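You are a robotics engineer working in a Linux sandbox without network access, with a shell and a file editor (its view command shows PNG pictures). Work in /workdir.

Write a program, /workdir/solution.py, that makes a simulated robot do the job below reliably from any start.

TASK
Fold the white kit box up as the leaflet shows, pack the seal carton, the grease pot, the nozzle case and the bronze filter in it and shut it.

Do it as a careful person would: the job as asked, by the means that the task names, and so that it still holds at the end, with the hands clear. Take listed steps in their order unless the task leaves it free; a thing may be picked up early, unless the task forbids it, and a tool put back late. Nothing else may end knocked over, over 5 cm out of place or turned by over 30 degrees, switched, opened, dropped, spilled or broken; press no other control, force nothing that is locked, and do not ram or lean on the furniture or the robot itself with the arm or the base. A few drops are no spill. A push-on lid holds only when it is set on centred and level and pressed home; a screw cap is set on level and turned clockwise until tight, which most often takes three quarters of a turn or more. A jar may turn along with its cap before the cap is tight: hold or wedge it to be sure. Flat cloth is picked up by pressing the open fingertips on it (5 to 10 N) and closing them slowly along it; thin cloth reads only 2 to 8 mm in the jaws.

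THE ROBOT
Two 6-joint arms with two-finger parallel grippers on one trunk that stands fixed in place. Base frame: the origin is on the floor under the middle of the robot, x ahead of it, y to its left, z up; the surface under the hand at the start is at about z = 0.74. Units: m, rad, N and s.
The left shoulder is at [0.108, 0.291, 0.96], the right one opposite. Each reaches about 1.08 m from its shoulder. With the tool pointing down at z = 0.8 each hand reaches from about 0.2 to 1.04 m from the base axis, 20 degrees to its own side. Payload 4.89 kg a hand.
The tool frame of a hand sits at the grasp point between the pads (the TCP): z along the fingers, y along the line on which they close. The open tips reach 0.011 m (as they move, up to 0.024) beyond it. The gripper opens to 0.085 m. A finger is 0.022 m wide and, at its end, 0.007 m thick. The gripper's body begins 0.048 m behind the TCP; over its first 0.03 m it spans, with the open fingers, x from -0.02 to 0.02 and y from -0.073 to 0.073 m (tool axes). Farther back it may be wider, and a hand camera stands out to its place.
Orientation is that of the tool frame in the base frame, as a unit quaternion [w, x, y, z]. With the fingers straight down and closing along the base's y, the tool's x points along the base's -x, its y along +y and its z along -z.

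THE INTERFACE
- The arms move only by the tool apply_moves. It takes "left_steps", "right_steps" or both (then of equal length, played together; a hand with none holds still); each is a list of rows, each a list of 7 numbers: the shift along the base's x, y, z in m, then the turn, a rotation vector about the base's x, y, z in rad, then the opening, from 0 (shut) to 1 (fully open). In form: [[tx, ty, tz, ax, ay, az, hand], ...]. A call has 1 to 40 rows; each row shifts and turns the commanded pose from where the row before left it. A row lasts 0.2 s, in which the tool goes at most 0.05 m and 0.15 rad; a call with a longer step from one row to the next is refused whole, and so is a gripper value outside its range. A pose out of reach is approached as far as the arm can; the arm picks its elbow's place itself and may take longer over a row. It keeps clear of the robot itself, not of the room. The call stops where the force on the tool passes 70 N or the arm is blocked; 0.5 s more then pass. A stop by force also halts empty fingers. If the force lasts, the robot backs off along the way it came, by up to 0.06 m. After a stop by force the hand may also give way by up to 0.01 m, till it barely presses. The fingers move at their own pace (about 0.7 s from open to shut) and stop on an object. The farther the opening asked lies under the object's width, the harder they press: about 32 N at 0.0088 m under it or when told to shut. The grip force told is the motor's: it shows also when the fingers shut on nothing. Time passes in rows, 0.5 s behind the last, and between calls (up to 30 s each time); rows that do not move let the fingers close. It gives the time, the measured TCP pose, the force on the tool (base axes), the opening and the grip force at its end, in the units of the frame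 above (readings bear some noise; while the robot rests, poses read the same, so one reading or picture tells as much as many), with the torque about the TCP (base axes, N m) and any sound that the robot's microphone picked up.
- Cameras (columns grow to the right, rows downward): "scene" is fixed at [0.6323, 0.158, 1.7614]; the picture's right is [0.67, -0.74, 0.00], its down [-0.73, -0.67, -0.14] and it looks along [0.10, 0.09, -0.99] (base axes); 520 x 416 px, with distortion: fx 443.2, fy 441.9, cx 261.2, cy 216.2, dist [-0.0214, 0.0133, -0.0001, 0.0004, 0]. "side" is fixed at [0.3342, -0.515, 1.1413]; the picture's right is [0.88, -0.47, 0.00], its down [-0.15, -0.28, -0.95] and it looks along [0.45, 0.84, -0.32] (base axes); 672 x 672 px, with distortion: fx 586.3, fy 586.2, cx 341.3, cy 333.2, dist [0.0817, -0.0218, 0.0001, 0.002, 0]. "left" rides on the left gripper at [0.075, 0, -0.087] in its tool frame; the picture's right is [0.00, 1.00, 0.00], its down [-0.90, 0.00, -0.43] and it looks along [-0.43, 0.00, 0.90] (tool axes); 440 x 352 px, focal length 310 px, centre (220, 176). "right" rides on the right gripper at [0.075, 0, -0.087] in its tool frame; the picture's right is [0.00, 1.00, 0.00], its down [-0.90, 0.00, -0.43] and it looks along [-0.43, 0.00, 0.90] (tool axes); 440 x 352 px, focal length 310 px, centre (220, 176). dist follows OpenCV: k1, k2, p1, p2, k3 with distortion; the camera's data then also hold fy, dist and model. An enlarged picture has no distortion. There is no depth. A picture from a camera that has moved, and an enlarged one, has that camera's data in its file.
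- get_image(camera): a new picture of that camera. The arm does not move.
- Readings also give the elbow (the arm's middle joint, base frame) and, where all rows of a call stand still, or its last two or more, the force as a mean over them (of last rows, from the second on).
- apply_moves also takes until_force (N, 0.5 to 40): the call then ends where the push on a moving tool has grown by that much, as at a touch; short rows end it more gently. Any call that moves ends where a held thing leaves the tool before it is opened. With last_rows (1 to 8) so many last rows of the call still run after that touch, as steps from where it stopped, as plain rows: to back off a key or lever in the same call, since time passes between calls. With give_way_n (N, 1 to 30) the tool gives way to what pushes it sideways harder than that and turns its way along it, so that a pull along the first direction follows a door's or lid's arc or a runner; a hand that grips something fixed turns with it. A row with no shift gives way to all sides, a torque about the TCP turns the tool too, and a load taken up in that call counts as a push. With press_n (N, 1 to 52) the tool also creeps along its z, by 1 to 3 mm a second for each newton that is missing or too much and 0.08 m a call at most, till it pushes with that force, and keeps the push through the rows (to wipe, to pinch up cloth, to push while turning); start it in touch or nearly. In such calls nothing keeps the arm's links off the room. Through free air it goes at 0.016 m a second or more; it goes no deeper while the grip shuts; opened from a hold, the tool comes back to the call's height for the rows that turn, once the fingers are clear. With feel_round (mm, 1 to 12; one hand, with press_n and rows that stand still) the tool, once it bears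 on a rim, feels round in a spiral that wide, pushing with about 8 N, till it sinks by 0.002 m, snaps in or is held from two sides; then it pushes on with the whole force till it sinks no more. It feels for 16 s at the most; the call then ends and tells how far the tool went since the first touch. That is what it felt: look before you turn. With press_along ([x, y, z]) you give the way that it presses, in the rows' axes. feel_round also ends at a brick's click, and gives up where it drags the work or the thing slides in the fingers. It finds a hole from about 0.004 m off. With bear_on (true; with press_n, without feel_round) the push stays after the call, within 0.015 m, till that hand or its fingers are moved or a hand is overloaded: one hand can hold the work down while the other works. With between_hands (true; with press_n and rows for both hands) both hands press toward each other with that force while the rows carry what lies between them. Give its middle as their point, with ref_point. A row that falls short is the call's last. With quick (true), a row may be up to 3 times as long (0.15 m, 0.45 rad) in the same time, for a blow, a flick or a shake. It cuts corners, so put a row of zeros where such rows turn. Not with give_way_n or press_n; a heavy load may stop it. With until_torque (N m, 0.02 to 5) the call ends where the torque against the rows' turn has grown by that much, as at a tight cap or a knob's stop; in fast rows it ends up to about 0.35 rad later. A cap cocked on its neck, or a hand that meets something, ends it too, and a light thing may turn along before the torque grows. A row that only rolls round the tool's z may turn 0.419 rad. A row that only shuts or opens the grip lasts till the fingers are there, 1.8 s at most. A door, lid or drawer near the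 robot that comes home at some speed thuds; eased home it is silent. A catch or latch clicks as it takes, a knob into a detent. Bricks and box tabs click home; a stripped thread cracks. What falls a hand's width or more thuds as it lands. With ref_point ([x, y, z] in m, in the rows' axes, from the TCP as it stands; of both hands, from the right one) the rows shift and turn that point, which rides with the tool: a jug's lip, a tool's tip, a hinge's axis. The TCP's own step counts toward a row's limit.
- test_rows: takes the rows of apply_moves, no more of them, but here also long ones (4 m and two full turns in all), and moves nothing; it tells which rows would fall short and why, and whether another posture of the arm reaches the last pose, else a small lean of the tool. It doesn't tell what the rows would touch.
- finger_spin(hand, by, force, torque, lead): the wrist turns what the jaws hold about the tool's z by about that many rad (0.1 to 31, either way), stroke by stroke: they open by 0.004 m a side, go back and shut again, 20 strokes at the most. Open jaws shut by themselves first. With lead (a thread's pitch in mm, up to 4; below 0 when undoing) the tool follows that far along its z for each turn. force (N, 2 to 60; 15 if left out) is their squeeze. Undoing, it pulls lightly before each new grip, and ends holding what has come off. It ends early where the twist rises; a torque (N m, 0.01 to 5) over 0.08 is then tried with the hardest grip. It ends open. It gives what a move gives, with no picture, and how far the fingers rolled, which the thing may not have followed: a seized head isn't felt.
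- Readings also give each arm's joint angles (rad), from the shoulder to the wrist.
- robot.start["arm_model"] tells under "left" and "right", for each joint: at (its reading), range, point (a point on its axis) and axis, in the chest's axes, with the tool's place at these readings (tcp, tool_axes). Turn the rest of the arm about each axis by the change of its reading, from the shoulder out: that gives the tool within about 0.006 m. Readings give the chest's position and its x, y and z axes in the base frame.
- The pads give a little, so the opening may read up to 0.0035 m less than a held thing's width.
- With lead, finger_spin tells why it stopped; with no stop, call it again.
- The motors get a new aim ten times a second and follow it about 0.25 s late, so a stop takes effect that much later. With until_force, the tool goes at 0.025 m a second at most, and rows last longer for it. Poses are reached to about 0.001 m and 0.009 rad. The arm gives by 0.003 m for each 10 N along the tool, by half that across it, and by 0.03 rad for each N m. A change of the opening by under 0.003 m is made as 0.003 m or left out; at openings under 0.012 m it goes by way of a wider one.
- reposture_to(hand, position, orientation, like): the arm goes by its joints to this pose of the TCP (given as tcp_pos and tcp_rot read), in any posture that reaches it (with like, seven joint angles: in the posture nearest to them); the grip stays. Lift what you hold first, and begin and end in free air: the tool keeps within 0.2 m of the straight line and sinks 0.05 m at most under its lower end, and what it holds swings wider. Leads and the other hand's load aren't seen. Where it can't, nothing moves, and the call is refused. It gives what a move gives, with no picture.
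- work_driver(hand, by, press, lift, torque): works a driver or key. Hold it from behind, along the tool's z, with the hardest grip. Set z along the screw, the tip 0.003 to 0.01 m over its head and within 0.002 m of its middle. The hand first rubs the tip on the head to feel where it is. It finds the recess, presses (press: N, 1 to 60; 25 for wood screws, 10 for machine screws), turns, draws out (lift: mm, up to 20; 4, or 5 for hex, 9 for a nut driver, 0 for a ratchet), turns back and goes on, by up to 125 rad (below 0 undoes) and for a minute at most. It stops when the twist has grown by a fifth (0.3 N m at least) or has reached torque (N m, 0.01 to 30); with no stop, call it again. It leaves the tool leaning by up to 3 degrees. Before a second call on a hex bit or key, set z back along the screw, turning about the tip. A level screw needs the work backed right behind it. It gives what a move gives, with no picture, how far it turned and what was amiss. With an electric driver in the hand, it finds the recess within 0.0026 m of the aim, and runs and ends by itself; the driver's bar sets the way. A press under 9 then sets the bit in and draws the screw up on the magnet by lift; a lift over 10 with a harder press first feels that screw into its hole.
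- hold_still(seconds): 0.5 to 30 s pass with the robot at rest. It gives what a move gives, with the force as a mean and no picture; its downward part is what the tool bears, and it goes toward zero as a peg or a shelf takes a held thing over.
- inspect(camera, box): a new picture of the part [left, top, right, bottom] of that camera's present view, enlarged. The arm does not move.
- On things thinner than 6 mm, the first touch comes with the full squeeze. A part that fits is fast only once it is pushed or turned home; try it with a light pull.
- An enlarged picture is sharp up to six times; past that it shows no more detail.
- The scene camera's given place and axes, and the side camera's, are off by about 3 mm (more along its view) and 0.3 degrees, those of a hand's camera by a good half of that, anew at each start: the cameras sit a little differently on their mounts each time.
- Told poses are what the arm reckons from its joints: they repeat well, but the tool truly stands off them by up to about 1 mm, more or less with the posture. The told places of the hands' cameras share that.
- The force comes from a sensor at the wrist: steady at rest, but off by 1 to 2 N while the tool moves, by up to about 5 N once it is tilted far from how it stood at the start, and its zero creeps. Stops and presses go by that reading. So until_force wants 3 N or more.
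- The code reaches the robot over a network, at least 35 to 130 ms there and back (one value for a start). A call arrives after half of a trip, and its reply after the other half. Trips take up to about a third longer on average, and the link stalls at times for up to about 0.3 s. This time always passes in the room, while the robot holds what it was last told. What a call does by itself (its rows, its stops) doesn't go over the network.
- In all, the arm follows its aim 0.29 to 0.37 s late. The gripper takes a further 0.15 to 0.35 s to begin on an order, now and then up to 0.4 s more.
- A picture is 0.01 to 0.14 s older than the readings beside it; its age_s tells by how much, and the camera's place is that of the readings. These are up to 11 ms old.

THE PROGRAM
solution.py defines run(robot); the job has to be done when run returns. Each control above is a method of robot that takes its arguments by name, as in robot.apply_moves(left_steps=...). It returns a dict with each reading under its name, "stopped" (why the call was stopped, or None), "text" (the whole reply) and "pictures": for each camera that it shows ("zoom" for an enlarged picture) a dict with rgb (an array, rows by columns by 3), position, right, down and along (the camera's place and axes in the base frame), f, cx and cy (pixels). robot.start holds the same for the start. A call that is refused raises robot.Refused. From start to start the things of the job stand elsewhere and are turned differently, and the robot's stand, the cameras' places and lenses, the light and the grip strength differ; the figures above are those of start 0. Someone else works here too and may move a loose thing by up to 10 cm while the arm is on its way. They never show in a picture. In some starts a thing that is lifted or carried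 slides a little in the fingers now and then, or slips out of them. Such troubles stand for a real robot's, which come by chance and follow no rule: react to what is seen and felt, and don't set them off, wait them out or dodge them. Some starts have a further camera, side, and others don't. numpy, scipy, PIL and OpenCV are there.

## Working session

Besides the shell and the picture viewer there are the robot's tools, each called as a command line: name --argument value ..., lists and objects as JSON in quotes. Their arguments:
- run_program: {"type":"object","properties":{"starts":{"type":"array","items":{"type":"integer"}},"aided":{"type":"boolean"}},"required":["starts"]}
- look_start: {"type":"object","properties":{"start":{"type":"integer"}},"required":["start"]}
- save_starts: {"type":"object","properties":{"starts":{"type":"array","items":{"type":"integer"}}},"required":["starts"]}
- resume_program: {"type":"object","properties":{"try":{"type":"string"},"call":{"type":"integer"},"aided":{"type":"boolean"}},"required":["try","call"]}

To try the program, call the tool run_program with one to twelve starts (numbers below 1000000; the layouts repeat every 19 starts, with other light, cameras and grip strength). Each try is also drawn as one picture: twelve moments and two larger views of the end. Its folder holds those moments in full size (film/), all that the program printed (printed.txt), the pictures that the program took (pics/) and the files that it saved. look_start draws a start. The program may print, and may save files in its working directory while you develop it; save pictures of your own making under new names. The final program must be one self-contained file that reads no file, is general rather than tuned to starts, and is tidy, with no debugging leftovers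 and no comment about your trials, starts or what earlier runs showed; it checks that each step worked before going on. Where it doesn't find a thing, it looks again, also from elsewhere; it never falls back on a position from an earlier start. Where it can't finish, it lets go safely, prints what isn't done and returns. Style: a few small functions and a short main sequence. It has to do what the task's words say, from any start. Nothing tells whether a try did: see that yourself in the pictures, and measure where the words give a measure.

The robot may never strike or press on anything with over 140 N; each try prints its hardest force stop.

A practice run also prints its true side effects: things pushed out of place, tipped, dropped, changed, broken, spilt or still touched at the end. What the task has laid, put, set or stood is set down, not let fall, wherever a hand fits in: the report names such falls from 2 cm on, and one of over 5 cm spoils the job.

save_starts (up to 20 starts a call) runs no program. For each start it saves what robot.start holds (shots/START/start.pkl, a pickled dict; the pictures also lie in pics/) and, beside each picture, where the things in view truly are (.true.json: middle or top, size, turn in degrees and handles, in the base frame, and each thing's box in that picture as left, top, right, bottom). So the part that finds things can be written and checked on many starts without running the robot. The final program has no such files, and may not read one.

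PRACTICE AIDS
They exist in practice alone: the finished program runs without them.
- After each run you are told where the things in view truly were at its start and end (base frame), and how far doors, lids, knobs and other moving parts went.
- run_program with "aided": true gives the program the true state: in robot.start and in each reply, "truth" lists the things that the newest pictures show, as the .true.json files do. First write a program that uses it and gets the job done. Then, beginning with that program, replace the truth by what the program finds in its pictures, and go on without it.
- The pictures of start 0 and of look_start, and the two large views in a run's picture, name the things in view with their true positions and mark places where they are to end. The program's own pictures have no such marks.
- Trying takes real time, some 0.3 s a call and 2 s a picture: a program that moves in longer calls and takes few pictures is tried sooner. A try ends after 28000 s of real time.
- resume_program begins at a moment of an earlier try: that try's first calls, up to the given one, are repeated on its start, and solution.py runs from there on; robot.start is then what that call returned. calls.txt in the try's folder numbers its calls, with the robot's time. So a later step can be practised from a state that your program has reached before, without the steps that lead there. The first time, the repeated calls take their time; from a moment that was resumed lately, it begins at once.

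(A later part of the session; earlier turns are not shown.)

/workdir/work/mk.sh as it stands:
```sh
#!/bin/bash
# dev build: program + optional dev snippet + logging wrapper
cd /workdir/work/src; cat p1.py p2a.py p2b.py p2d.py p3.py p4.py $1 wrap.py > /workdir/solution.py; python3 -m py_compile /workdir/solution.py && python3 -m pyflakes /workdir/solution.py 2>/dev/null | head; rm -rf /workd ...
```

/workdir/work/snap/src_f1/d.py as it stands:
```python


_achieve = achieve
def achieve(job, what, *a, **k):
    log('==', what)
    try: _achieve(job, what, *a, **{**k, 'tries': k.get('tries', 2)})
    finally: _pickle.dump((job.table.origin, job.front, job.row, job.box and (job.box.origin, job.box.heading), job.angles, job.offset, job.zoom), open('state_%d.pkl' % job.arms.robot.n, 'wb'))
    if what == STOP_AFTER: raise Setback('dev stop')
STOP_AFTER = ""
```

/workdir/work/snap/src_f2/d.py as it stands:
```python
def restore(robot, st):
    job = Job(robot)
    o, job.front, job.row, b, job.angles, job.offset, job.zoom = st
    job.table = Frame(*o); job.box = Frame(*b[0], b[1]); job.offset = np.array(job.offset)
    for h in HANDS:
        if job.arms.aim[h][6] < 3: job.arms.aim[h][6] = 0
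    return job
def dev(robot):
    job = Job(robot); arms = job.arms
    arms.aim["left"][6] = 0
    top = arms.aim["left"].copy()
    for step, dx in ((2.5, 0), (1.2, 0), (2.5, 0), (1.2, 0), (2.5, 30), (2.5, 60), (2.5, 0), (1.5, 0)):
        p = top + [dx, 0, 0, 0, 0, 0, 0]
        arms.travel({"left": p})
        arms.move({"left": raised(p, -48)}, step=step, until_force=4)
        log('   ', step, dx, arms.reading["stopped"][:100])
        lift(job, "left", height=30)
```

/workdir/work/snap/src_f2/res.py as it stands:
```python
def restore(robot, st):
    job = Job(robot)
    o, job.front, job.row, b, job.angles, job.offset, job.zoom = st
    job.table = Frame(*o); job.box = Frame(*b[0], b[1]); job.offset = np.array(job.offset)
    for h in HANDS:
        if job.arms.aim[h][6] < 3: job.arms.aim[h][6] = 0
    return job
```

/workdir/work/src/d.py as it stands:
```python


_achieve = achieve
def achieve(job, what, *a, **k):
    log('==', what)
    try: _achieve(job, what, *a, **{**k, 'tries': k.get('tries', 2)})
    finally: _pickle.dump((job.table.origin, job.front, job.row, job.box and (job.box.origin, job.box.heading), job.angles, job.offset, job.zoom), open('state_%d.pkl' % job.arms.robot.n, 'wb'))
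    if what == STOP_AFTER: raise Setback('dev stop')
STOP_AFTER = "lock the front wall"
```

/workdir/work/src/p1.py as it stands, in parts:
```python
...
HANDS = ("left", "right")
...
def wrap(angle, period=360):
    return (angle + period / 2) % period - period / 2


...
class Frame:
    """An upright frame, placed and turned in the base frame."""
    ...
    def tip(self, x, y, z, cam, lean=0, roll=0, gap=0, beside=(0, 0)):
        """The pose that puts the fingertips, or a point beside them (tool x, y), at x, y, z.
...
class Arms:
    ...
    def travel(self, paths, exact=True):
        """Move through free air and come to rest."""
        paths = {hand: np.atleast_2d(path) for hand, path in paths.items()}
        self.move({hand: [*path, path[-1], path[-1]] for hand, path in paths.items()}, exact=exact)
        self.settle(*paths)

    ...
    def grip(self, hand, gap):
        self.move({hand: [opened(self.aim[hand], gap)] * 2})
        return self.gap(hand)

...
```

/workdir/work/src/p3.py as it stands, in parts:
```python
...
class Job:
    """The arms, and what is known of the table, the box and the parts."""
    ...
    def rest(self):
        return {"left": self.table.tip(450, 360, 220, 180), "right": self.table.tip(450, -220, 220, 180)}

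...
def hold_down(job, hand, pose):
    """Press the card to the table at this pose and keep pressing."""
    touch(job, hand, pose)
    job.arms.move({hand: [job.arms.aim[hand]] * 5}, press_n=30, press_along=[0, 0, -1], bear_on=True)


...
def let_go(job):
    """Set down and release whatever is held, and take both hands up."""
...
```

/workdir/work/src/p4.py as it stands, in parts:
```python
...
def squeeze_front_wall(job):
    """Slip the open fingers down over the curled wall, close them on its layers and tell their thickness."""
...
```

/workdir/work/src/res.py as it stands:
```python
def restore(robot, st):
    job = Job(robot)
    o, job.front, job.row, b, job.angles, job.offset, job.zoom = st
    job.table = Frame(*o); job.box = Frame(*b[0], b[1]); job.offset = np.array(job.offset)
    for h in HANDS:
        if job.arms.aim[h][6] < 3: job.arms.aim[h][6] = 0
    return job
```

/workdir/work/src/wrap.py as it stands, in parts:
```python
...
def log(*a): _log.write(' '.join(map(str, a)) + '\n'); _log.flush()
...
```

run_program --starts '[1000,1002,1008,1022]' --aided true

```text
start 1000: the program ran to its end; ended at 576 s after 241 calls; force stops 0; side effects: none; picture: runs/085_start1000/film.png
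truly, at the start (base frame, m): white kit box middle [0.605, 0.115, 0.742], turned -83.0 degrees; seal carton middle [0.507, 0.319, 0.749], turned -40.0 degrees; white kit box inside top [0.607, 0.115, 0.743], turned -83.0 degrees; grease pot middle [0.563, 0.433, 0.75], turned 145.0 degrees; nozzle case middle [0.623, -0.034, 0.749], turned 20.0 degrees; bronze filter middle [0.437, 0.051, 0.753], turned -130.0 degrees; blue flush bottle middle [0.453, -0.074, 0.782], turned 22.0 degrees; white kit box right front ear middle [0.526, -0.003, 0.742], turned to -0.0 degrees (shut 90.0, open 0.0); green primer bottle middle [0.453, -0.132, 0.777], turned 22.0 degrees; white kit box right side middle [0.618, 0.008, 0.742], turned to 0.0 degrees (shut 90.0, open 0.0); yellow oil bottle middle [0.453, -0.19, 0.779], turned 22.0 degrees; black caddy middle [0.635, -0.19, 0.753], turned 0.0 degrees; white kit box front wall middle [0.515, 0.104, 0.742], turned to -0.0 degrees (shut 90.0, open 0.0); white kit box wall top middle [0.491, 0.102, 0.742], turned to -0.0 degrees (shut 90.0, open 0.0); white kit box right back ear middle [0.708, 0.019, 0.741], turned to 0.0 degrees (shut 90.0, open 0.0); white kit box inner wall middle [0.466, 0.099, 0.741], turned to -0.0 degrees (shut 90.0, open 0.0)
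truly, at the end (base frame, m): white kit box middle [0.498, 0.162, 0.742], turned -91.0 degrees; seal carton middle [0.444, 0.459, 0.749], turned 90.0 degrees; white kit box inside top [0.5, 0.162, 0.743], turned -91.0 degrees; grease pot middle [0.563, 0.433, 0.75], turned 145.0 degrees; nozzle case middle [0.713, 0.458, 0.749], turned -90.0 degrees; bronze filter middle [0.639, 0.461, 0.751], turned -38.0 degrees; yellow oil bottle middle [0.453, -0.19, 0.779], turned 22.0 degrees; purple threadlocker bottle middle [0.453, -0.248, 0.775], turned 22.0 degrees; green primer bottle middle [0.453, -0.132, 0.777], turned 22.0 degrees; red sealant bottle middle [0.453, -0.306, 0.775], turned 22.0 degrees; white kit box left side middle [0.499, 0.249, 0.763], turned to 89.6 degrees (shut 90.0, open 0.0); blue flush bottle middle [0.453, -0.074, 0.782], turned 22.0 degrees; white kit box left front ear middle [0.433, 0.222, 0.763], turned to 89.5 degrees (shut 90.0, open 0.0); black caddy middle [0.635, -0.19, 0.753], turned 0.0 degrees; white kit box wall top middle [0.432, 0.163, 0.784], turned to 93.3 degrees (shut 90.0, open 0.0); white kit box left back ear middle [0.566, 0.224, 0.763], turned to 87.1 degrees (shut 90.0, open 0.0)
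truly, parts that move: white kit box right front ear turns from 90 (shut) to 0 (open) degrees: -0 at the start, -42.6 to 167.8 on the way, 89.5 at the end; white kit box right side turns from 90 (shut) to 0 (open) degrees: 0 at the start, 0 to 150 on the way, 89.8 at the end; white kit box front wall turns from 90 (shut) to 0 (open) degrees: -0 at the start, -0.1 to 89.8 on the way, 89.3 at the end; white kit box wall top turns from 90 (shut) to 0 (open) degrees: -0 at the start, -1.3 to 97.7 on the way, 93.3 at the end; white kit box right back ear turns from 90 (shut) to 0 (open) degrees: 0 at the start, -42.5 to 169.6 on the way, 87.7 at the end; white kit box inner wall turns from 90 (shut) to 0 (open) degrees: -0 at the start, -0.7 to 101.1 on the way, 85.7 at the end; white kit box left front ear turns from 90 (shut) to 0 (open) degrees: -0 at the start, -35.3 to 169.5 on the way, 89.5 at the end; white kit box left side turns from 90 (shut) to 0 (open) degrees: -0 at the start, -0.1 to 148.2 on the way, 89.6 at the end
Not done: dev stop, and all that follows it.

start 1002: the program ran to its end; ended at 565 s after 237 calls; force stops 0; side effects: none; picture: runs/085_start1002/film.png
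truly, at the start (base frame, m): white kit box middle [0.707, 0.187, 0.741], turned -93.0 degrees; seal carton middle [0.729, 0.395, 0.749], turned 36.0 degrees; white kit box inside top [0.709, 0.187, 0.743], turned -93.0 degrees; grease pot middle [0.558, 0.447, 0.75], turned -159.0 degrees; nozzle case middle [0.54, 0.001, 0.749], turned -64.0 degrees; bronze filter middle [0.595, -0.074, 0.751], turned -8.0 degrees; blue flush bottle middle [0.553, -0.124, 0.782], turned 22.0 degrees; green primer bottle middle [0.553, -0.182, 0.777], turned 22.0 degrees; yellow oil bottle middle [0.553, -0.24, 0.779], turned 22.0 degrees; purple threadlocker bottle middle [0.553, -0.298, 0.775], turned 22.0 degrees; white kit box right front ear middle [0.608, 0.085, 0.741], turned to -0.0 degrees (shut 90.0, open 0.0); black caddy middle [0.735, -0.24, 0.753], turned 0.0 degrees; white kit box right side middle [0.701, 0.079, 0.741], turned to 0.0 degrees (shut 90.0, open 0.0); red sealant bottle middle [0.553, -0.356, 0.775], turned 22.0 degrees; white kit box inner wall middle [0.567, 0.195, 0.741], turned to 0.0 degrees (shut 90.0, open 0.0); white kit box wall top middle [0.592, 0.194, 0.741], turned to -0.0 degrees (shut 90.0, open 0.0)
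truly, at the end (base frame, m): white kit box middle [0.583, 0.165, 0.741], turned -90.0 degrees; seal carton middle [0.729, 0.395, 0.749], turned 36.0 degrees; white kit box inside top [0.584, 0.165, 0.743], turned -90.0 degrees; grease pot middle [0.558, 0.447, 0.75], turned -159.0 degrees; nozzle case middle [0.63, 0.402, 0.749], turned -90.0 degrees; bronze filter middle [0.823, 0.407, 0.751], turned 33.0 degrees; yellow oil bottle middle [0.553, -0.24, 0.779], turned 22.0 degrees; green primer bottle middle [0.553, -0.182, 0.777], turned 22.0 degrees; purple threadlocker bottle middle [0.553, -0.298, 0.775], turned 22.0 degrees; blue flush bottle middle [0.553, -0.124, 0.782], turned 22.0 degrees; white kit box left front ear middle [0.517, 0.224, 0.763], turned to 89.5 degrees (shut 90.0, open 0.0); red sealant bottle middle [0.553, -0.356, 0.775], turned 22.0 degrees; white kit box left side middle [0.582, 0.252, 0.763], turned to 89.9 degrees (shut 90.0, open 0.0); white kit box wall top middle [0.517, 0.165, 0.785], turned to 89.8 degrees (shut 90.0, open 0.0); white kit box front wall middle [0.513, 0.165, 0.763], turned to 89.3 degrees (shut 90.0, open 0.0); white kit box inner wall middle [0.521, 0.165, 0.763], turned to 89.3 degrees (shut 90.0, open 0.0)
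truly, parts that move: white kit box right front ear turns from 90 (shut) to 0 (open) degrees: -0 at the start, -27.9 to 170.6 on the way, 89.5 at the end; white kit box right side turns from 90 (shut) to 0 (open) degrees: 0 at the start, 0 to 146.4 on the way, 89.2 at the end; white kit box inner wall turns from 90 (shut) to 0 (open) degrees: 0 at the start, -0.2 to 109.5 on the way, 89.3 at the end; white kit box wall top turns from 90 (shut) to 0 (open) degrees: -0 at the start, -0.7 to 97.3 on the way, 89.8 at the end; white kit box left front ear turns from 90 (shut) to 0 (open) degrees: -0 at the start, -52.7 to 168.5 on the way, 89.5 at the end; white kit box front wall turns from 90 (shut) to 0 (open) degrees: -0 at the start, -0.1 to 89.9 on the way, 89.3 at the end; white kit box left side turns from 90 (shut) to 0 (open) degrees: 0 at the start, 0 to 152.7 on the way, 89.9 at the end; white kit box left back ear turns from 90 (shut) to 0 (open) degrees: 0 at the start, -52.7 to 168.5 on the way, 86.5 at the end
Not done: dev stop, and all that follows it.

start 1008: the program ran to its end; ended at 675 s after 291 calls; force stops 0; side effects: none; picture: runs/085_start1008/film.png
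truly, at the start (base frame, m): white kit box middle [0.673, 0.153, 0.741], turned -117.0 degrees; seal carton middle [0.888, 0.272, 0.749], turned 16.0 degrees; white kit box inside top [0.674, 0.153, 0.743], turned -117.0 degrees; grease pot middle [0.634, 0.423, 0.75], turned 2.0 degrees; nozzle case middle [0.572, -0.04, 0.749], turned -50.0 degrees; bronze filter middle [0.679, -0.049, 0.751], turned -1.0 degrees; blue flush bottle middle [0.553, -0.124, 0.782], turned 22.0 degrees; green primer bottle middle [0.553, -0.182, 0.777], turned 22.0 degrees; white kit box left front ear middle [0.638, 0.292, 0.741], turned to -0.0 degrees (shut 90.0, open 0.0); yellow oil bottle middle [0.553, -0.24, 0.779], turned 22.0 degrees; white kit box right side middle [0.624, 0.057, 0.741], turned to 0.0 degrees (shut 90.0, open 0.0); white kit box right front ear middle [0.541, 0.098, 0.741], turned to -0.0 degrees (shut 90.0, open 0.0); white kit box right back ear middle [0.705, 0.017, 0.741], turned to 0.0 degrees (shut 90.0, open 0.0); white kit box inner wall middle [0.547, 0.216, 0.741], turned to 0.0 degrees (shut 90.0, open 0.0); white kit box wall top middle [0.569, 0.205, 0.741], turned to -0.0 degrees (shut 90.0, open 0.0); white kit box front wall middle [0.592, 0.194, 0.741], turned to -0.0 degrees (shut 90.0, open 0.0)
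truly, at the end (base frame, m): white kit box middle [0.583, 0.163, 0.741], turned -90.0 degrees; seal carton middle [0.546, 0.407, 0.749], turned 90.0 degrees; white kit box inside top [0.584, 0.163, 0.743], turned -90.0 degrees; grease pot middle [0.634, 0.423, 0.75], turned 2.0 degrees; nozzle case middle [0.715, 0.408, 0.749], turned -89.0 degrees; bronze filter middle [0.794, 0.412, 0.751], turned 44.0 degrees; yellow oil bottle middle [0.553, -0.24, 0.779], turned 22.0 degrees; green primer bottle middle [0.553, -0.182, 0.777], turned 22.0 degrees; purple threadlocker bottle middle [0.553, -0.298, 0.775], turned 22.0 degrees; blue flush bottle middle [0.553, -0.124, 0.782], turned 22.0 degrees; white kit box left front ear middle [0.516, 0.222, 0.763], turned to 89.5 degrees (shut 90.0, open 0.0); red sealant bottle middle [0.553, -0.356, 0.775], turned 22.0 degrees; white kit box left side middle [0.582, 0.249, 0.763], turned to 89.8 degrees (shut 90.0, open 0.0); white kit box wall top middle [0.517, 0.162, 0.785], turned to 89.5 degrees (shut 90.0, open 0.0); white kit box front wall middle [0.513, 0.162, 0.763], turned to 89.3 degrees (shut 90.0, open 0.0); white kit box inner wall middle [0.52, 0.162, 0.763], turned to 89.6 degrees (shut 90.0, open 0.0)
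truly, parts that move: white kit box left front ear turns from 90 (shut) to 0 (open) degrees: -0 at the start, -45 to 167.6 on the way, 89.5 at the end; white kit box right side turns from 90 (shut) to 0 (open) degrees: 0 at the start, 0 to 147 on the way, 89.1 at the end; white kit box right front ear turns from 90 (shut) to 0 (open) degrees: -0 at the start, -29.7 to 170.8 on the way, 89.5 at the end; white kit box right back ear turns from 90 (shut) to 0 (open) degrees: 0 at the start, -29.7 to 171 on the way, 87.8 at the end; white kit box inner wall turns from 90 (shut) to 0 (open) degrees: 0 at the start, -0.3 to 108.5 on the way, 89.6 at the end; white kit box wall top turns from 90 (shut) to 0 (open) degrees: -0 at the start, -0.8 to 98 on the way, 89.5 at the end; white kit box front wall turns from 90 (shut) to 0 (open) degrees: -0 at the start, -0.1 to 89.9 on the way, 89.3 at the end; white kit box left side turns from 90 (shut) to 0 (open) degrees: 0 at the start, 0 to 150.6 on the way, 89.8 at the end
Trouble (lock the front wall): the inner wall did not come down.
Not done: dev stop, and all that follows it.

start 1022: the program ran to its end; ended at 387 s after 164 calls; force stops 0; side effects: none; picture: runs/085_start1022/film.png
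truly, at the start (base frame, m): white kit box middle [0.724, 0.149, 0.741], turned -57.0 degrees; seal carton middle [0.624, 0.361, 0.749], turned -20.0 degrees; white kit box inside top [0.725, 0.149, 0.743], turned -57.0 degrees; grease pot middle [0.753, 0.409, 0.75], turned -43.0 degrees; nozzle case middle [0.707, -0.032, 0.751], turned 66.0 degrees; bronze filter middle [0.82, -0.014, 0.751], turned -148.0 degrees; green primer bottle middle [0.603, -0.132, 0.777], turned 22.0 degrees; blue flush bottle middle [0.603, -0.074, 0.782], turned 22.0 degrees; yellow oil bottle middle [0.603, -0.19, 0.779], turned 22.0 degrees; purple threadlocker bottle middle [0.603, -0.248, 0.775], turned 22.0 degrees; red sealant bottle middle [0.603, -0.306, 0.775], turned 22.0 degrees; white kit box left front ear middle [0.588, 0.189, 0.741], turned to -0.0 degrees (shut 90.0, open 0.0); white kit box left side middle [0.665, 0.239, 0.741], turned to 0.0 degrees (shut 90.0, open 0.0); black caddy middle [0.785, -0.19, 0.753], turned 0.0 degrees; white kit box right front ear middle [0.705, 0.007, 0.741], turned to -0.0 degrees (shut 90.0, open 0.0); white kit box inner wall middle [0.606, 0.073, 0.741], turned to -0.0 degrees (shut 90.0, open 0.0)
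truly, at the end (base frame, m): white kit box middle [0.635, 0.16, 0.742], turned -89.0 degrees; seal carton middle [0.673, 0.455, 0.749], turned 89.0 degrees; white kit box inside top [0.636, 0.16, 0.743], turned -89.0 degrees; grease pot middle [0.593, 0.459, 0.75], turned 2.0 degrees; nozzle case middle [0.834, 0.456, 0.749], turned 90.0 degrees; bronze filter middle [0.754, 0.463, 0.751], turned -102.0 degrees; yellow oil bottle middle [0.603, -0.19, 0.779], turned 22.0 degrees; purple threadlocker bottle middle [0.603, -0.248, 0.775], turned 22.0 degrees; white kit box left front ear middle [0.539, 0.266, 0.742], turned to 0.1 degrees (shut 90.0, open 0.0); green primer bottle middle [0.603, -0.132, 0.777], turned 22.0 degrees; red sealant bottle middle [0.603, -0.306, 0.775], turned 22.0 degrees; blue flush bottle middle [0.603, -0.074, 0.782], turned 22.0 degrees; white kit box left side middle [0.632, 0.268, 0.741], turned to -0.0 degrees (shut 90.0, open 0.0); white kit box inner wall middle [0.494, 0.157, 0.742], turned to -0.0 degrees (shut 90.0, open 0.0); white kit box wall top middle [0.519, 0.157, 0.742], turned to -0.0 degrees (shut 90.0, open 0.0); white kit box front wall middle [0.544, 0.158, 0.742], turned to 0.0 degrees (shut 90.0, open 0.0)
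truly, parts that move: white kit box left front ear turns from 90 (shut) to 0 (open) degrees: -0 at the start, -0 to 0.1 on the way, 0.1 at the end; white kit box left side turns from 90 (shut) to 0 (open) degrees: 0 at the start, 0 to 0 on the way, -0 at the end; white kit box right front ear turns from 90 (shut) to 0 (open) degrees: -0 at the start, -0 to 0.1 on the way, 0.1 at the end; white kit box inner wall turns from 90 (shut) to 0 (open) degrees: -0 at the start, -0 to -0 on the way, -0 at the end; white kit box left back ear turns from 90 (shut) to 0 (open) degrees: 0 at the start, 0 to 0.4 on the way, 0.4 at the end; white kit box wall top turns from 90 (shut) to 0 (open) degrees: -0 at the start, -0 to -0 on the way, -0 at the end; white kit box front wall turns from 90 (shut) to 0 (open) degrees: -0 at the start, -0 to -0 on the way, 0 at the end; white kit box left lid wing turns from 90 (shut) to 0 (open) degrees: 0 at the start, 0 to 0 on the way, 0 at the end
Not done: slide the blank into place, and all that follows it.
```

```bash
cd /workdir; W=175 work/lg 085_start1008 "== lock the front" 110
```

```text
== lock the front wall
   fit 0.99 e21 (583.7 161.6 0.03) {'front wall': 0}
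   fit 0.99 e0 (585.0 161.7 0.12) {}
202 487s hold_down<take_hold L(22 5 7.6)F(-7 0 30)g0.0 | 
203 488s push<peel<roll_front_wall R(-182 -11 20.2)F(1 0 0)g0.0 | 
204 492s lower<peel<roll_front_wall R(-182 -10 -13.1)F(1 0 0)g0.0 | 
205 493s push<peel<roll_front_wall R(-172 -11 -12.6)F(0 0 -1)g0.0 | 
206 494s push<peel<roll_front_wall R(-172 -11 -13.5)F(-8 -0 -0)g0.0 | IW=-0.3 WT=-0.7 FW=-0.0 box=(586,162,0,t0)
207 495s push<peel<roll_front_wall R(-172 -11 -13.6)F(-8 -0 0)g0.0 | WT=-0.8 FW=-0.1 box=(587,162,0,t0)
208 496s push<peel<roll_front_wall R(-172 -11 -10.5)F(-9 0 -1)g0.0 | WT=-0.1 FW=1.6
209 497s push<peel<roll_front_wall R(-171 -11 -4.6)F(-8 1 -1)g0.0 | IW=1.1 WT=1.6 FW=3.6
210 498s push<peel<roll_front_wall R(-171 -11 3.7)F(-7 1 -0)g0.0 | IW=3.8 WT=4.5 FW=6.2 box=(588,162,0,t0)
211 500s push<peel<roll_front_wall R(-168 -12 15.5)F(-6 1 1)g0.0 | IW=7.6 WT=8.6 FW=10.1
212 501s push<peel<roll_front_wall R(-161 -11 29.4)F(-6 1 1)g0.0 | IW=11.0 WT=12.4 FW=16.5
213 503s push<peel<roll_front_wall R(-151 -11 43.8)F(-4 -0 2)g0.0 | IW=12.4 WT=13.9 FW=26.3
214 505s push<peel<roll_front_wall R(-138 -11 56.5)F(-3 2 2)g0.0 | IW=12.1 WT=13.4 FW=38.4
215 506s push<peel<roll_front_wall R(-122 -11 67.0)F(-2 0 1)g0.0 | LFE=87 IW=10.0 WT=11.1 FW=53.7 LS=89
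216 509s push<peel<roll_front_wall R(-188 -11 66.3)F(1 0 -0)g0.0 | LFE=86 IW=0.9 WT=0.8 FW=22.9
217 510s roll_front_wall R(-181 -11 29.7)F(1 0 -0)g0.0 | 
218 512s roll_front_wall R(-102 -11 71.8)F(-2 1 5)g0.0 | IW=13.7 WT=42.8 FW=42.9
219 521s roll_front_wall R(-41 -11 22.0)F(5 -0 7)g0.0 | LFE=90 RS=90 RFE=90 IW=50.8 WT=98.0 FW=88.3 LS=90
220 525s wait<roll_front_wall | IW=52.5 WT=97.9
221 528s roll_front_wall R(-54 -11 101.5)F(1 0 -1)g0.0 | LFE=87 RS=88 RFE=88 IW=27.4 WT=56.4 FW=49.8
222 531s squeeze_front_wall R(-80 -11 46.4)F(1 0 -0)g68.8 | 
223 532s squeeze_front_wall R(-61 -11 50.2)F(-1 0 -1)g68.8 | FW=56.8 LS=89
224 534s squeeze_front_wall R(-52 -11 50.6)F(-1 1 -2)g55.2 | LFE=89 FW=79.6
225 535s squeeze_front_wall R(-57 -11 48.3)F(-0 -1 -1)g40.3 | RFE=89 WT=56.6 FW=81.6
226 538s squeeze_front_wall R(-54 -11 43.6)F(-1 -0 1)g40.9 | IW=29.6 WT=65.6 FW=83.3
227 539s squeeze_front_wall R(-55 -11 35.1)F(1 0 1)g37.5 | IW=33.1 WT=77.7 FW=83.5
228 541s squeeze_front_wall R(-55 -10 26.0)F(1 1 2)g38.1 | RS=89 IW=39.4 WT=85.9 FW=85.1
229 542s squeeze_front_wall R(-56 -11 16.9)F(2 -0 2)g34.1 | IW=46.3 WT=93.1 FW=87.7 LS=90
230 544s squeeze_front_wall R(-57 -11 10.3)F(2 -0 3)g34.4 | LFE=90 RS=90 RFE=90 IW=50.1 WT=96.9 FW=88.2
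232 549s squeeze_front_wall R(-57 -11 8.2)F(2 1 0)g27.3 | IW=56.5 WT=97.0 FW=88.4 box=(584,162,0,t0)
233 551s squeeze_front_wall R(-59 -11 8.8)F(1 0 -0)g23.6 | IW=61.5 WT=96.6 FW=88.5
234 553s squeeze_front_wall R(-60 -11 8.9)F(1 1 2)g20.5 | IW=76.3 WT=86.7 FW=88.4 box=(583,162,0,t0)
235 555s squeeze_front_wall R(-61 -11 8.9)F(2 1 2)g18.0 | IW=86.4 WT=80.3 FW=88.5 box=(581,162,0,t0)
236 556s grip<squeeze_front_wall R(-61 -11 8.9)F(2 0 2)g18.0 | IW=87.1 WT=79.9
237 557s squeeze_front_wall R(-61 -11 8.1)F(-1 -1 9)g17.7 | RS=88 IW=88.0 WT=79.2 FW=88.7
240 564s hold_down L(25 5 7.4)F(-5 0 29)g0.0 | IW=108.5 WT=71.7 FW=89.9 box=(583,162,0,t0)
241 566s grip R(-64 -11 9.8)F(1 1 -0)g33.2 | IW=101.7 WT=77.1 FW=89.5
PRINT Trouble (lock the front wall): the inner wall did not come down.
   fit 0.98 e0 (585.3 161.3 0.03) {'front wall': 85}
   fit 0.98 e0 (582.3 161.3 0.17) {}
250 583s hold_down<take_hold L(21 5 7.4)F(-8 0 30)g0.0 | IW=100.7 WT=78.2
251 584s push<peel<roll_front_wall R(-183 -11 20.4)F(1 1 0)g0.0 | IW=100.5 WT=78.3 FW=89.4
252 588s lower<peel<roll_front_wall R(-183 -11 -13.4)F(1 1 -0)g0.0 | IW=100.2 WT=78.7
253 589s push<peel<roll_front_wall R(-173 -11 -13.1)F(0 1 -1)g0.0 | IW=100.1 WT=78.8
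254 590s push<peel<roll_front_wall R(-168 -12 -13.6)F(1 1 -1)g0.0 | IW=100.0 WT=78.9
255 592s push<peel<roll_front_wall R(-164 -11 -13.9)F(1 0 -0)g0.0 | IW=99.9 WT=79.0
256 593s push<peel<roll_front_wall R(-160 -12 -13.9)F(1 0 -1)g0.0 | IW=99.8 WT=79.1
257 594s push<peel<roll_front_wall R(-155 -11 -13.3)F(1 0 -0)g0.0 | 
258 596s push<peel<roll_front_wall R(-186 -11 30.0)F(1 1 -1)g0.0 | IW=99.6 WT=79.3 box=(584,162,0,t0)
259 597s roll_front_wall R(-180 -11 28.8)F(1 0 -0)g0.0 | 
260 600s roll_front_wall R(-100 -11 68.6)F(1 0 -1)g0.0 | IW=99.5 WT=79.4
261 608s roll_front_wall R(-43 -11 16.5)F(1 0 -0)g0.0 | IW=99.2 WT=79.7
262 613s wait<roll_front_wall | IW=99.1 WT=79.8
263 616s roll_front_wall R(-53 -12 100.5)F(1 0 -1)g0.0 | IW=99.0 WT=79.9
264 618s squeeze_front_wall R(-78 -11 45.2)F(1 -0 -1)g67.9 | 
265 620s squeeze_front_wall R(-60 -12 48.7)F(0 -0 -1)g67.9 | 
266 622s squeeze_front_wall R(-50 -11 50.1)F(0 -0 -1)g54.9 | IW=98.9 WT=80.0
267 623s squeeze_front_wall R(-55 -11 47.0)F(1 -0 -1)g40.0 | 
268 624s squeeze_front_wall R(-54 -11 41.3)F(1 0 -0)g40.0 | 
269 626s squeeze_front_wall R(-54 -12 34.2)F(1 0 -0)g40.0 | 
270 627s squeeze_front_wall R(-55 -11 24.1)F(1 1 0)g36.9 | 
271 629s squeeze_front_wall R(-56 -11 15.5)F(1 0 -0)g34.1 | 
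272 630s squeeze_front_wall R(-57 -12 8.1)F(1 1 0)g34.1 | WT=80.1
274 633s squeeze_front_wall R(-60 -12 7.4)F(1 0 -0)g26.7 | 
275 635s squeeze_front_wall R(-62 -11 7.1)F(2 1 -0)g22.0 | 
276 636s squeeze_front_wall R(-64 -12 6.9)F(2 1 -0)g16.7 | 
277 638s squeeze_front_wall R(-65 -11 7.3)F(1 0 -0)g10.9 | RS=89 IW=98.4 WT=80.6 box=(582,162,0,t0) heard: click, click
278 639s grip<squeeze_front_wall R(-65 -11 7.3)F(1 -0 -0)g9.3 | IW=99.7 WT=80.9 FW=89.6
279 640s squeeze_front_wall R(-65 -12 7.2)F(0 -1 8)g9.3 | box=(582,163,0,t0)
282 647s hold_down L(22 4 7.6)F(-8 0 28)g0.0 | 
283 648s grip R(-66 -12 8.6)F(1 0 -0)g33.2 | IW=98.0 WT=81.0 FW=89.4
284 655s lock_tabs R(-70 -12 12.3)F(1 1 -1)g33.2 | IW=97.4 WT=81.6 box=(583,163,0,t0)
286 660s travel<lock_tabs L(60 198 119.7)F(-1 -1 -1)g0.0 R(-62 -2 70.3)F(1 0 -0)g0.0 | 
287 666s lock_tabs R(-62 -2 53.7)F(1 1 -0)g0.0 | IW=89.6 WT=89.5 FW=89.3
   fit 1.00 e0 (582.5 162.5 0.13) {'front wall': 87}
PRINT Not done: dev stop, and all that follows it.
291 675s travel L(-133 196 220.4)F(-0 -0 -0)g0.0 R(-132 -382 219.9)F(1 0 -0)g0.0 | 
```

```bash
cd /workdir; W=175 work/lg 085_start1022 "== slide" 70
```

```text
== slide the blank into place
   fit 0.96 e0 (720.3 149.5 32.90) {}
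79 204s slide_blank L(17 100 5.6)F(4 -3 10)g0.0 R(-65 -71 6.7)F(4 -0 9)g0.0 | box=(668,154,16,t0)
   fit 1.00 e0 (663.5 155.0 16.31) {}
88 224s slide_blank L(6 96 5.9)F(1 -1 11)g0.0 R(-22 -90 6.7)F(4 -0 8)g0.0 | box=(649,159,8,t0)
   fit 1.00 e0 (645.5 159.9 8.59) {}
97 244s slide_blank L(2 95 5.8)F(-2 -0 12)g0.0 R(-11 -95 6.9)F(4 1 8)g0.0 | box=(645,160,7,t0)
   fit 0.99 e0 (641.6 160.9 6.60) {}
106 263s slide_blank L(-0 94 6.0)F(-0 2 12)g0.0 R(-4 -97 6.7)F(3 1 8)g0.0 | box=(642,160,5,t0)
   fit 1.00 e0 (638.0 160.2 5.01) {}
115 282s slide_blank L(-2 94 5.7)F(0 -0 13)g0.0 R(1 -96 6.5)F(4 2 10)g0.0 | box=(640,160,4,t0)
   fit 1.00 e0 (636.5 160.5 4.28) {}
124 302s slide_blank L(-1 94 5.7)F(0 1 12)g0.0 R(3 -96 6.7)F(5 0 9)g0.0 | box=(639,160,4,t0)
   fit 1.00 e0 (635.6 160.3 3.86) {}
133 321s slide_blank L(-2 94 5.9)F(-1 1 13)g0.0 R(6 -96 6.5)F(4 1 9)g0.0 | box=(638,160,3,t0)
   fit 1.00 e0 (634.1 160.2 2.94) {}
142 340s slide_blank L(-2 95 5.9)F(-1 1 12)g0.0 R(8 -94 6.5)F(4 1 8)g0.0 | box=(637,159,3,t0)
   fit 0.99 e0 (633.3 160.2 2.67) {}
151 359s slide_blank L(-4 95 5.8)F(-2 1 12)g0.0 R(10 -94 6.6)F(5 1 9)g0.0 | 
   fit 1.00 e0 (633.1 159.8 2.43) {}
160 379s slide_blank L(-5 94 5.8)F(1 -3 11)g0.0 R(14 -94 6.9)F(4 2 8)g0.0 | box=(635,160,1,t0)
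   fit 0.99 e0 (631.1 160.9 1.53) {}
PRINT Not done: slide the blank into place, and all that follows it.
164 387s travel L(-182 203 219.8)F(1 0 -0)g0.0 R(-191 -377 219.6)F(0 0 1)g0.0 | 
```

```bash
cd /workdir/work; diff snap/final_1.py snap/final_2.py; grep table ../runs/085_start1022/log.txt | head -3; for r in 1000 1002; do W=150 ./lg 085_start$r "squeeze_front" 26; done
```

```text
565c565
<     require(job.arms.lower("left", raised(pose, -30)), "the table is not felt")
---
>     require(job.arms.move({"left": raised(pose, -30)}, step=1.2, until_force=4), "the table is not felt")
752c752
<     if edge > length - 7 or overhang:  # else the flap was off the table already
---
>     if edge > length - 7:  # else the flap was off the table already
825d824
<     take_hold(job, "right", box.tip(-180, -10, 70, -90), box.tip(22, 5, 8, 45, 30))
838,840c837,839
< def squeeze_front_wall(job):
<     """Slip the open fingers down over the curled wall and close them on its two layers."""
<     arms = job.arms
---
> def astride(job, x, z, tilt, gap):
>     """The pose that puts the right hand's outer fingertip at x, z and the other one over the base."""
>     return job.box.tip(x, -10, z, -90, roll=-tilt, gap=gap, beside=(0, gap / 2))
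842,843d840
<     def astride(x, z, tilt, gap):
<         return job.box.tip(x, -10, z, -90, roll=-tilt, gap=gap, beside=(0, gap / 2))
845c842,845
<     arms.move({"right": [astride(-106, 90, 25, 68)] * 5 + [astride(-106, 30, 25, 68)]}, step=20)
---
> def squeeze_front_wall(job):
>     """Slip the open fingers down over the curled wall, close them on its layers and tell their thickness."""
>     arms = job.arms
>     arms.move({"right": [astride(job, -106, 90, 25, 68)] * 5 + [astride(job, -106, 30, 25, 68)]}, step=20)
848c848
<         arms.move({"right": [astride(*way)] * 3}, step=8)
---
>         arms.move({"right": [astride(job, *way)] * 3}, step=8)
851c851
<         arms.move({"right": [astride(-71, 7, 0, gap)] * 4})
---
>         arms.move({"right": [astride(job, -71, 7, 0, gap)] * 4})
854,857c854
<     arms.grip("right", 30)
<     lift(job, "right", height=70)
<     require(7 < thickness < 12, "the inner wall did not come down")
<     job.angles.update(dict.fromkeys(["front wall", "wall top", "inner wall", "left front ear", "right front ear"], 90))
---
>     return thickness
860,866c857,858
< def fold_front_wall(job):
<     """Roll the front wall over the ears, then press on its top until the tabs click."""
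<     if job.angle("front wall") <= 80 or job.angle("inner wall") < 90:
<         look(job)
<         job.arms.clicks = 0
<         roll_front_wall(job)
<         squeeze_front_wall(job)
---
> def lock_tabs(job):
>     """Wipe the inner wall's foot outward and down, so that its tabs find their slots, then press them home."""
867a860,861
>     arms.move({"right": [astride(job, x, z, -6, 33) for x, z in ((-85, 16), (-102, 16), (-102, 6), (-85, 10))]}, step=2)
>     lift(job, *HANDS, height=80)
873a868,880
> 
> 
> def fold_front_wall(job):
>     look(job)
>     holder = job.box.tip(22, 5, 8, 45, 30)
>     take_hold(job, "right", job.box.tip(-180, -10, 70, -90), holder)
>     roll_front_wall(job)
>     thickness = squeeze_front_wall(job)
>     hold_down(job, "left", holder)
>     job.arms.grip("right", 33)
>     require(7 < thickness < 12, "the inner wall did not come down")
>     job.angles.update(dict.fromkeys(["front wall", "wall top", "inner wall", "left front ear", "right front ear"], 90))
>     lock_tabs(job)
== find the table
2 0s view<chart<feel_table PIC0 right | 
4 0s view<chart<feel_table PIC1 left | 
214 516s squeeze_front_wall R(-80 -8 46.1)F(-1 0 1)g68.8 | 
215 518s squeeze_front_wall R(-62 -8 49.6)F(-2 1 0)g68.8 | FW=56.6
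216 519s squeeze_front_wall R(-52 -8 50.0)F(-3 0 0)g55.2 | RFE=89 FW=79.4 WT=56.0 LFE=89
217 521s squeeze_front_wall R(-58 -8 48.2)F(-2 1 1)g40.3 | FW=80.8 WT=53.0 IW=34.1
218 522s squeeze_front_wall R(-56 -8 42.6)F(-1 -1 1)g40.3 | FW=81.3 WT=65.5
219 524s squeeze_front_wall R(-56 -8 34.6)F(-1 1 2)g38.4 | FW=81.5 WT=77.0 IW=37.5
220 525s squeeze_front_wall R(-57 -8 26.1)F(-0 0 4)g36.9 | RS=90 FW=83.8 WT=80.2 IW=48.5 LS=90
221 527s squeeze_front_wall R(-58 -8 16.6)F(1 1 2)g34.1 | FW=87.5 WT=89.9 IW=52.7
222 528s squeeze_front_wall R(-59 -8 9.3)F(1 0 3)g34.1 | RFE=90 FW=88.3 WT=96.6 IW=53.6 LFE=90
224 533s squeeze_front_wall R(-57 -8 7.9)F(-0 1 0)g27.9 | FW=87.8 WT=86.1 IW=67.6 BW=1 box=(497,162,-1,t1)
225 534s squeeze_front_wall R(-59 -8 7.5)F(-0 1 0)g22.0 | RFE=90 FW=88.4 WT=88.2 IW=74.0 LFE=90
226 536s squeeze_front_wall R(-61 -8 7.8)F(-1 1 1)g18.3 | FW=88.5 WT=79.8 IW=87.2
227 538s squeeze_front_wall R(-66 -8 7.6)F(-1 1 0)g10.5 | FW=89.5 WT=77.9 IW=101.1 BW=0 box=(498,162,-1,t0)
228 540s grip<squeeze_front_wall R(-66 -8 7.4)F(-1 1 -0)g9.3 | FW=89.6 WT=79.7 IW=100.9
229 541s squeeze_front_wall R(-65 -8 5.9)F(-1 1 5)g9.3 | FW=89.8 WT=79.8 IW=100.7
232 547s hold_down L(22 6 7.2)F(-6 0 30)g0.0 | FW=89.6 IW=100.4
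233 549s grip R(-66 -7 6.9)F(-1 0 0)g33.2 | FW=89.4 WT=80.2 IW=98.8
234 556s lock_tabs R(-69 -8 11.1)F(-1 0 -0)g33.2 | WT=81.0 IW=97.9 box=(498,162,-1,t0)
236 560s travel<lock_tabs L(59 202 120.0)F(0 -0 0)g0.0 R(-61 1 70.9)F(-1 0 0)g0.0 | 
237 567s lock_tabs R(-61 0 54.7)F(-0 0 -0)g0.0 | FW=89.3 WT=93.3 IW=85.7
   fit 1.00 e0 (497.1 163.3 -0.39) {'front wall': 86}
PRINT Not done: dev stop, and all that follows it.
241 576s travel L(-51 197 220.8)F(-0 -0 1)g0.0 R(-41 -382 219.5)F(-0 0 0)g0.0 | 
209 501s squeeze_front_wall R(-79 -12 45.0)F(-0 2 -1)g68.0 | 
210 503s squeeze_front_wall R(-61 -12 49.1)F(-2 2 -1)g68.3 | LFE=88 FW=57.0
211 505s squeeze_front_wall R(-51 -12 50.6)F(-2 3 -1)g55.7 | WT=55.7 LFE=89 FW=79.6
212 507s squeeze_front_wall R(-57 -12 47.1)F(-2 2 1)g40.3 | RFE=89 WT=56.4 FW=81.6
213 508s squeeze_front_wall R(-55 -12 41.5)F(-0 3 -0)g40.0 | IW=33.2 WT=67.2 FW=82.1
214 510s squeeze_front_wall R(-55 -12 34.4)F(-0 1 2)g39.2 | IW=37.6 WT=75.9 FW=82.2
215 511s squeeze_front_wall R(-56 -12 24.6)F(1 0 4)g36.7 | RS=90 IW=47.6 WT=82.1 FW=84.5
216 513s squeeze_front_wall R(-57 -12 16.1)F(2 2 3)g33.9 | IW=52.2 WT=89.9 FW=87.4
217 514s squeeze_front_wall R(-57 -12 8.0)F(1 1 4)g33.9 | RFE=90 IW=52.5 WT=96.7 LFE=90 FW=88.2
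219 520s squeeze_front_wall R(-56 -12 7.2)F(1 1 1)g28.3 | RFE=89 RS=89 IW=85.4 WT=66.2 LFE=89 FW=86.6 box=(581,164,0,t2)
220 521s squeeze_front_wall R(-58 -12 7.5)F(1 1 0)g24.1 | IW=88.8 WT=69.7 FW=87.6 box=(580,164,0,t2)
221 522s squeeze_front_wall R(-62 -12 6.9)F(0 1 1)g17.6 | RFE=90 IW=91.9 WT=76.7 LFE=90 FW=88.6 box=(581,164,0,t2) STOP: 3 (right hand): the held thin
222 524s squeeze_front_wall R(-61 -13 7.0)F(0 1 1)g17.6 | box=(581,165,0,t2)
223 526s squeeze_front_wall R(-62 -12 6.6)F(1 1 1)g16.0 | IW=96.3 WT=74.2 FW=88.8 box=(579,165,0,t2)
224 528s grip<squeeze_front_wall R(-66 -12 6.6)F(0 1 1)g9.2 | IW=109.5 WT=70.7 FW=89.9 LBE=86 BW=-0 box=(583,165,0,t0)
225 529s squeeze_front_wall R(-66 -12 3.1)F(0 1 1)g9.2 | IW=109.4 WT=70.8
228 536s hold_down L(22 3 7.7)F(-9 -0 30)g0.0 | IW=109.2
229 537s grip R(-67 -13 4.2)F(0 1 0)g33.3 | IW=103.9 WT=74.9 FW=89.6 box=(583,165,0,t0)
230 544s lock_tabs R(-70 -12 7.7)F(0 1 1)g33.3 | IW=99.5 WT=79.4 FW=89.4
232 549s travel<lock_tabs L(58 199 120.5)F(-0 -0 0)g0.0 R(-64 -2 70.4)F(0 1 1)g0.0 | 
233 556s lock_tabs R(-62 -2 53.7)F(-0 2 1)g0.0 | IW=89.3 WT=89.8 FW=89.3 heard: click, click
   fit 0.99 e0 (582.3 165.3 0.03) {'front wall': 88}
PRINT Not done: dev stop, and all that follows it.
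237 565s travel L(-132 195 220.3)F(-1 -0 0)g0.0 R(-134 -385 219.7)F(0 1 1)g0.0 | 
```

```bash
cd /workdir/work; grep -n "click" ../runs/085_start1000/log.txt | cut -c1-260; grep -n "   table" ../runs/085_start*/log.txt; (cat src/res.py; cat <<'E'
def infer(robot, front, row):
    job = Job(robot); a = job.arms
    for h in HANDS:
        if a.aim[h][6] < 3: a.aim[h][6] = 0
    p = a.aim["right"]; heading = wrap(p[3] + 90)
    f = Frame(0, 0, 740.3, heading); d = p[:3] - f.tip(-50, -10, 100, -90, roll=-10)[:3]
    job.box = Frame(d[0], d[1], 740.3 + d[2], heading); job.table = Frame(0, 0, 740.3 + d[2]); job.front = front; job.row = row; job.zoom = 1.0001
    job.angles = {"left side": 90, "right side": 90, "left front ear": 86, "right front ear": 86, "left back ear": 86, "right back ear": 86, "front wall": 51, "wall top": 56, "inner wall": 34}
    log('box', job.box.origin, job.box.heading)
    return job
E
) > src/inf.py; (cat src/inf.py; cat <<'E'
def dev(robot):
    job = infer(robot, 400, 460)
    holder = job.box.tip(22, 5, 8, 45, 30)
    thickness = squeeze_front_wall(job)
    hold_down(job, "left", holder)
    job.arms.grip("right", 33)
    let_go(job)
    job.arms.travel(job.rest())
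E
) > src/d.py; ./mk.sh d.py
```

```text
266:231 545s lower<touch<hold_down L(22 6 7.7)F(1 0 1)g0.0 | FW=89.8 WT=80.1 box=(498,162,0,t0) STOP:touch heard: click, click
../runs/085_start1000/log.txt:10:   table [  0.          0.        740.0000484] 394.0 458.0
../runs/085_start1002/log.txt:10:   table [  0.          0.        739.9000484] 494.0 404.0
../runs/085_start1008/log.txt:10:   table [  0.    0.  739.9] 496.0 408.0
../runs/085_start1022/log.txt:10:   table [  0.          0.        739.6000968] 542.0 460.0
```

resume_program --try "084_start1000" --call 212 --aided true

```text
start 1000: the program ran to its end; ended at 562 s after 23 calls; force stops 0; side effects: none; picture: runs/086_start1000/film.png
truly, at the start (base frame, m): white kit box middle [0.605, 0.115, 0.742], turned -83.0 degrees; seal carton middle [0.507, 0.319, 0.749], turned -40.0 degrees; white kit box inside top [0.607, 0.115, 0.743], turned -83.0 degrees; grease pot middle [0.563, 0.433, 0.75], turned 145.0 degrees; nozzle case middle [0.623, -0.034, 0.749], turned 20.0 degrees; bronze filter middle [0.437, 0.051, 0.753], turned -130.0 degrees; blue flush bottle middle [0.453, -0.074, 0.782], turned 22.0 degrees; white kit box right front ear middle [0.526, -0.003, 0.742], turned to -0.0 degrees (shut 90.0, open 0.0); green primer bottle middle [0.453, -0.132, 0.777], turned 22.0 degrees; white kit box right side middle [0.618, 0.008, 0.742], turned to 0.0 degrees (shut 90.0, open 0.0); yellow oil bottle middle [0.453, -0.19, 0.779], turned 22.0 degrees; black caddy middle [0.635, -0.19, 0.753], turned 0.0 degrees; white kit box front wall middle [0.515, 0.104, 0.742], turned to -0.0 degrees (shut 90.0, open 0.0); white kit box wall top middle [0.491, 0.102, 0.742],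 turned to -0.0 degrees (shut 90.0, open 0.0); white kit box right back ear middle [0.708, 0.019, 0.741], turned to 0.0 degrees (shut 90.0, open 0.0); white kit box inner wall middle [0.466, 0.099, 0.741], turned to -0.0 degrees (shut 90.0, open 0.0)
truly, at the end (base frame, m): white kit box middle [0.496, 0.162, 0.741], turned -91.0 degrees; seal carton middle [0.442, 0.459, 0.749], turned 90.0 degrees; white kit box inside top [0.498, 0.162, 0.743], turned -91.0 degrees; grease pot middle [0.563, 0.433, 0.75], turned 145.0 degrees; nozzle case middle [0.714, 0.458, 0.749], turned -90.0 degrees; bronze filter middle [0.639, 0.463, 0.751], turned -28.0 degrees; yellow oil bottle middle [0.453, -0.19, 0.779], turned 22.0 degrees; purple threadlocker bottle middle [0.453, -0.248, 0.775], turned 22.0 degrees; green primer bottle middle [0.453, -0.132, 0.777], turned 22.0 degrees; red sealant bottle middle [0.453, -0.306, 0.775], turned 22.0 degrees; white kit box left side middle [0.497, 0.249, 0.763], turned to 89.1 degrees (shut 90.0, open 0.0); blue flush bottle middle [0.453, -0.074, 0.782], turned 22.0 degrees; white kit box left front ear middle [0.431, 0.222, 0.763], turned to 89.6 degrees (shut 90.0, open 0.0); black caddy middle [0.635, -0.19, 0.753], turned 0.0 degrees; white kit box wall top middle [0.43, 0.163, 0.785], turned to 74.3 degrees (shut 90.0, open 0.0); white kit box left back ear middle [0.564, 0.224, 0.763], turned to 87.6 degrees (shut 90.0, open 0.0)
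truly, parts that move: white kit box right front ear turns from 90 (shut) to 0 (open) degrees: -0 at the start, -28.7 to 167.3 on the way, 89.6 at the end; white kit box right side turns from 90 (shut) to 0 (open) degrees: 0 at the start, 0 to 146.7 on the way, 89 at the end; white kit box front wall turns from 90 (shut) to 0 (open) degrees: -0 at the start, -0.1 to 89.8 on the way, 89.6 at the end; white kit box wall top turns from 90 (shut) to 0 (open) degrees: -0 at the start, -0.6 to 93.5 on the way, 74.3 at the end; white kit box right back ear turns from 90 (shut) to 0 (open) degrees: 0 at the start, -28.6 to 169.1 on the way, 86.7 at the end; white kit box inner wall turns from 90 (shut) to 0 (open) degrees: -0 at the start, -0.1 to 107.5 on the way, 104.4 at the end; white kit box left front ear turns from 90 (shut) to 0 (open) degrees: -0 at the start, -37.9 to 170 on the way, 89.6 at the end; white kit box left side turns from 90 (shut) to 0 (open) degrees: -0 at the start, -0.1 to 148.8 on the way, 89.1 at the end
```

```bash
cd /workdir/work; cut -c1-190 ../runs/086_start1000/log.txt | sed 's/<dev//'
```

```text
box [496.13885629 163.82911121 740.56765238] -0.8138468205354457
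1 517s squeeze_front_wall<_run_module_as_main R(-79 -7 45.2)F(-0 0 1)g67.9 | LBE=88 IW=35.2 LS=89 RBE=87 WT=52.8 RS=88 LFE=88 FW=49.4 RFE=86 box=(500,162,0,t0) carton=(442,459,9,y90,t0) 
2 519s squeeze_front_wall<_run_module_as_main R(-61 -8 49.5)F(-2 -0 1)g68.5 | FW=57.3 box=(500,162,-1,t0)
3 520s squeeze_front_wall<_run_module_as_main R(-52 -7 50.1)F(-3 1 0)g55.5 | WT=52.7 RS=87 LFE=89 FW=79.4 RFE=88 box=(500,162,0,t0)
4 522s squeeze_front_wall<_run_module_as_main R(-59 -7 47.3)F(-5 1 1)g46.5 | IW=66.4 WT=27.5 LFE=88 FW=74.7
5 524s squeeze_front_wall<_run_module_as_main R(-56 -7 42.6)F(-2 0 2)g39.1 | IW=44.6 WT=55.9 LFE=89 FW=82.5 RFE=89 STOP:stopped in row 4 (right hand): the held thing left the tool; the c
6 525s squeeze_front_wall<_run_module_as_main R(-56 -7 42.3)F(-2 1 2)g39.1 | IW=44.3 WT=56.8 FW=81.8
7 527s squeeze_front_wall<_run_module_as_main R(-56 -8 33.8)F(-0 1 2)g39.1 | IW=45.7 WT=70.8 FW=81.2
8 528s squeeze_front_wall<_run_module_as_main R(-57 -8 24.9)F(-0 1 3)g36.3 | IW=56.9 WT=75.0 RS=89 FW=83.7
9 530s squeeze_front_wall<_run_module_as_main R(-58 -8 15.8)F(0 0 3)g33.5 | IW=60.2 WT=84.5 FW=87.0
10 531s squeeze_front_wall<_run_module_as_main R(-59 -8 7.8)F(1 1 2)g33.5 | IW=59.7 WT=92.6 LFE=90 FW=88.2 RFE=90
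11 533s travel<lift<squeeze_front_wall L(21 6 80.7)F(1 0 0)g0.0 | IW=55.9 WT=88.6 LFE=89 FW=87.5 RFE=89 box=(496,162,-1,t0)
12 536s squeeze_front_wall<_run_module_as_main R(-57 -9 7.6)F(-0 0 0)g27.9 | BW=1 IW=65.5 WT=87.8 FW=87.9 box=(495,163,-1,t1)
13 537s squeeze_front_wall<_run_module_as_main R(-60 -9 7.8)F(-1 0 0)g22.0 | BW=0 IW=75.0 WT=87.6 LFE=90 FW=88.4 RFE=90 box=(495,162,-1,t1)
14 539s squeeze_front_wall<_run_module_as_main R(-61 -9 7.6)F(-1 0 0)g18.3 | BW=1 IW=87.9 WT=79.4 FW=88.5 box=(494,162,-1,t1)
15 540s squeeze_front_wall<_run_module_as_main R(-66 -9 7.2)F(-1 0 0)g9.3 | BW=-0 IW=107.5 WT=72.7 FW=89.8 box=(496,162,-1,t0)
16 546s grip<squeeze_front_wall R(-66 -9 7.2)F(-0 0 0)g9.3 | IW=107.4 WT=72.9
17 547s squeeze_front_wall<_run_module_as_main R(-66 -9 4.5)F(-1 -0 3)g9.3 | IW=107.2 WT=73.0
18 548s touch<hold_down L(23 7 38.6)F(1 0 1)g0.0 | IW=107.1 WT=73.1
19 552s lower<touch<hold_down L(23 7 7.7)F(0 0 1)g0.0 | IW=107.0 WT=73.3 STOP:touch
20 554s hold_down<_run_module_as_main L(23 6 7.3)F(-6 0 28)g0.0 | 
21 555s grip<_run_module_as_main R(-66 -9 5.8)F(-0 0 -0)g32.9 | IW=104.6 WT=74.1 FW=89.6
22 557s travel<lift<let_go L(23 7 110.8)F(1 0 -0)g0.0 R(-66 -9 120.5)F(-1 0 -0)g32.9 | IW=104.4 WT=74.3
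23 562s travel<_run_module_as_main L(-49 197 220.8)F(0 -0 0)g0.0 R(-40 -383 220.8)F(-1 0 -0)g0.0 | 
```

```bash
cd /workdir/work; cat > src/d.py <<'E'
def dev(robot):
    s = robot.start
    log(s["text"][:1500])
    r = robot.get_image(camera="scene")
    r = robot.get_image(camera="right")
    r = robot.get_image(camera="left")
E
./mk.sh d.py
```

```text
(no output)
```

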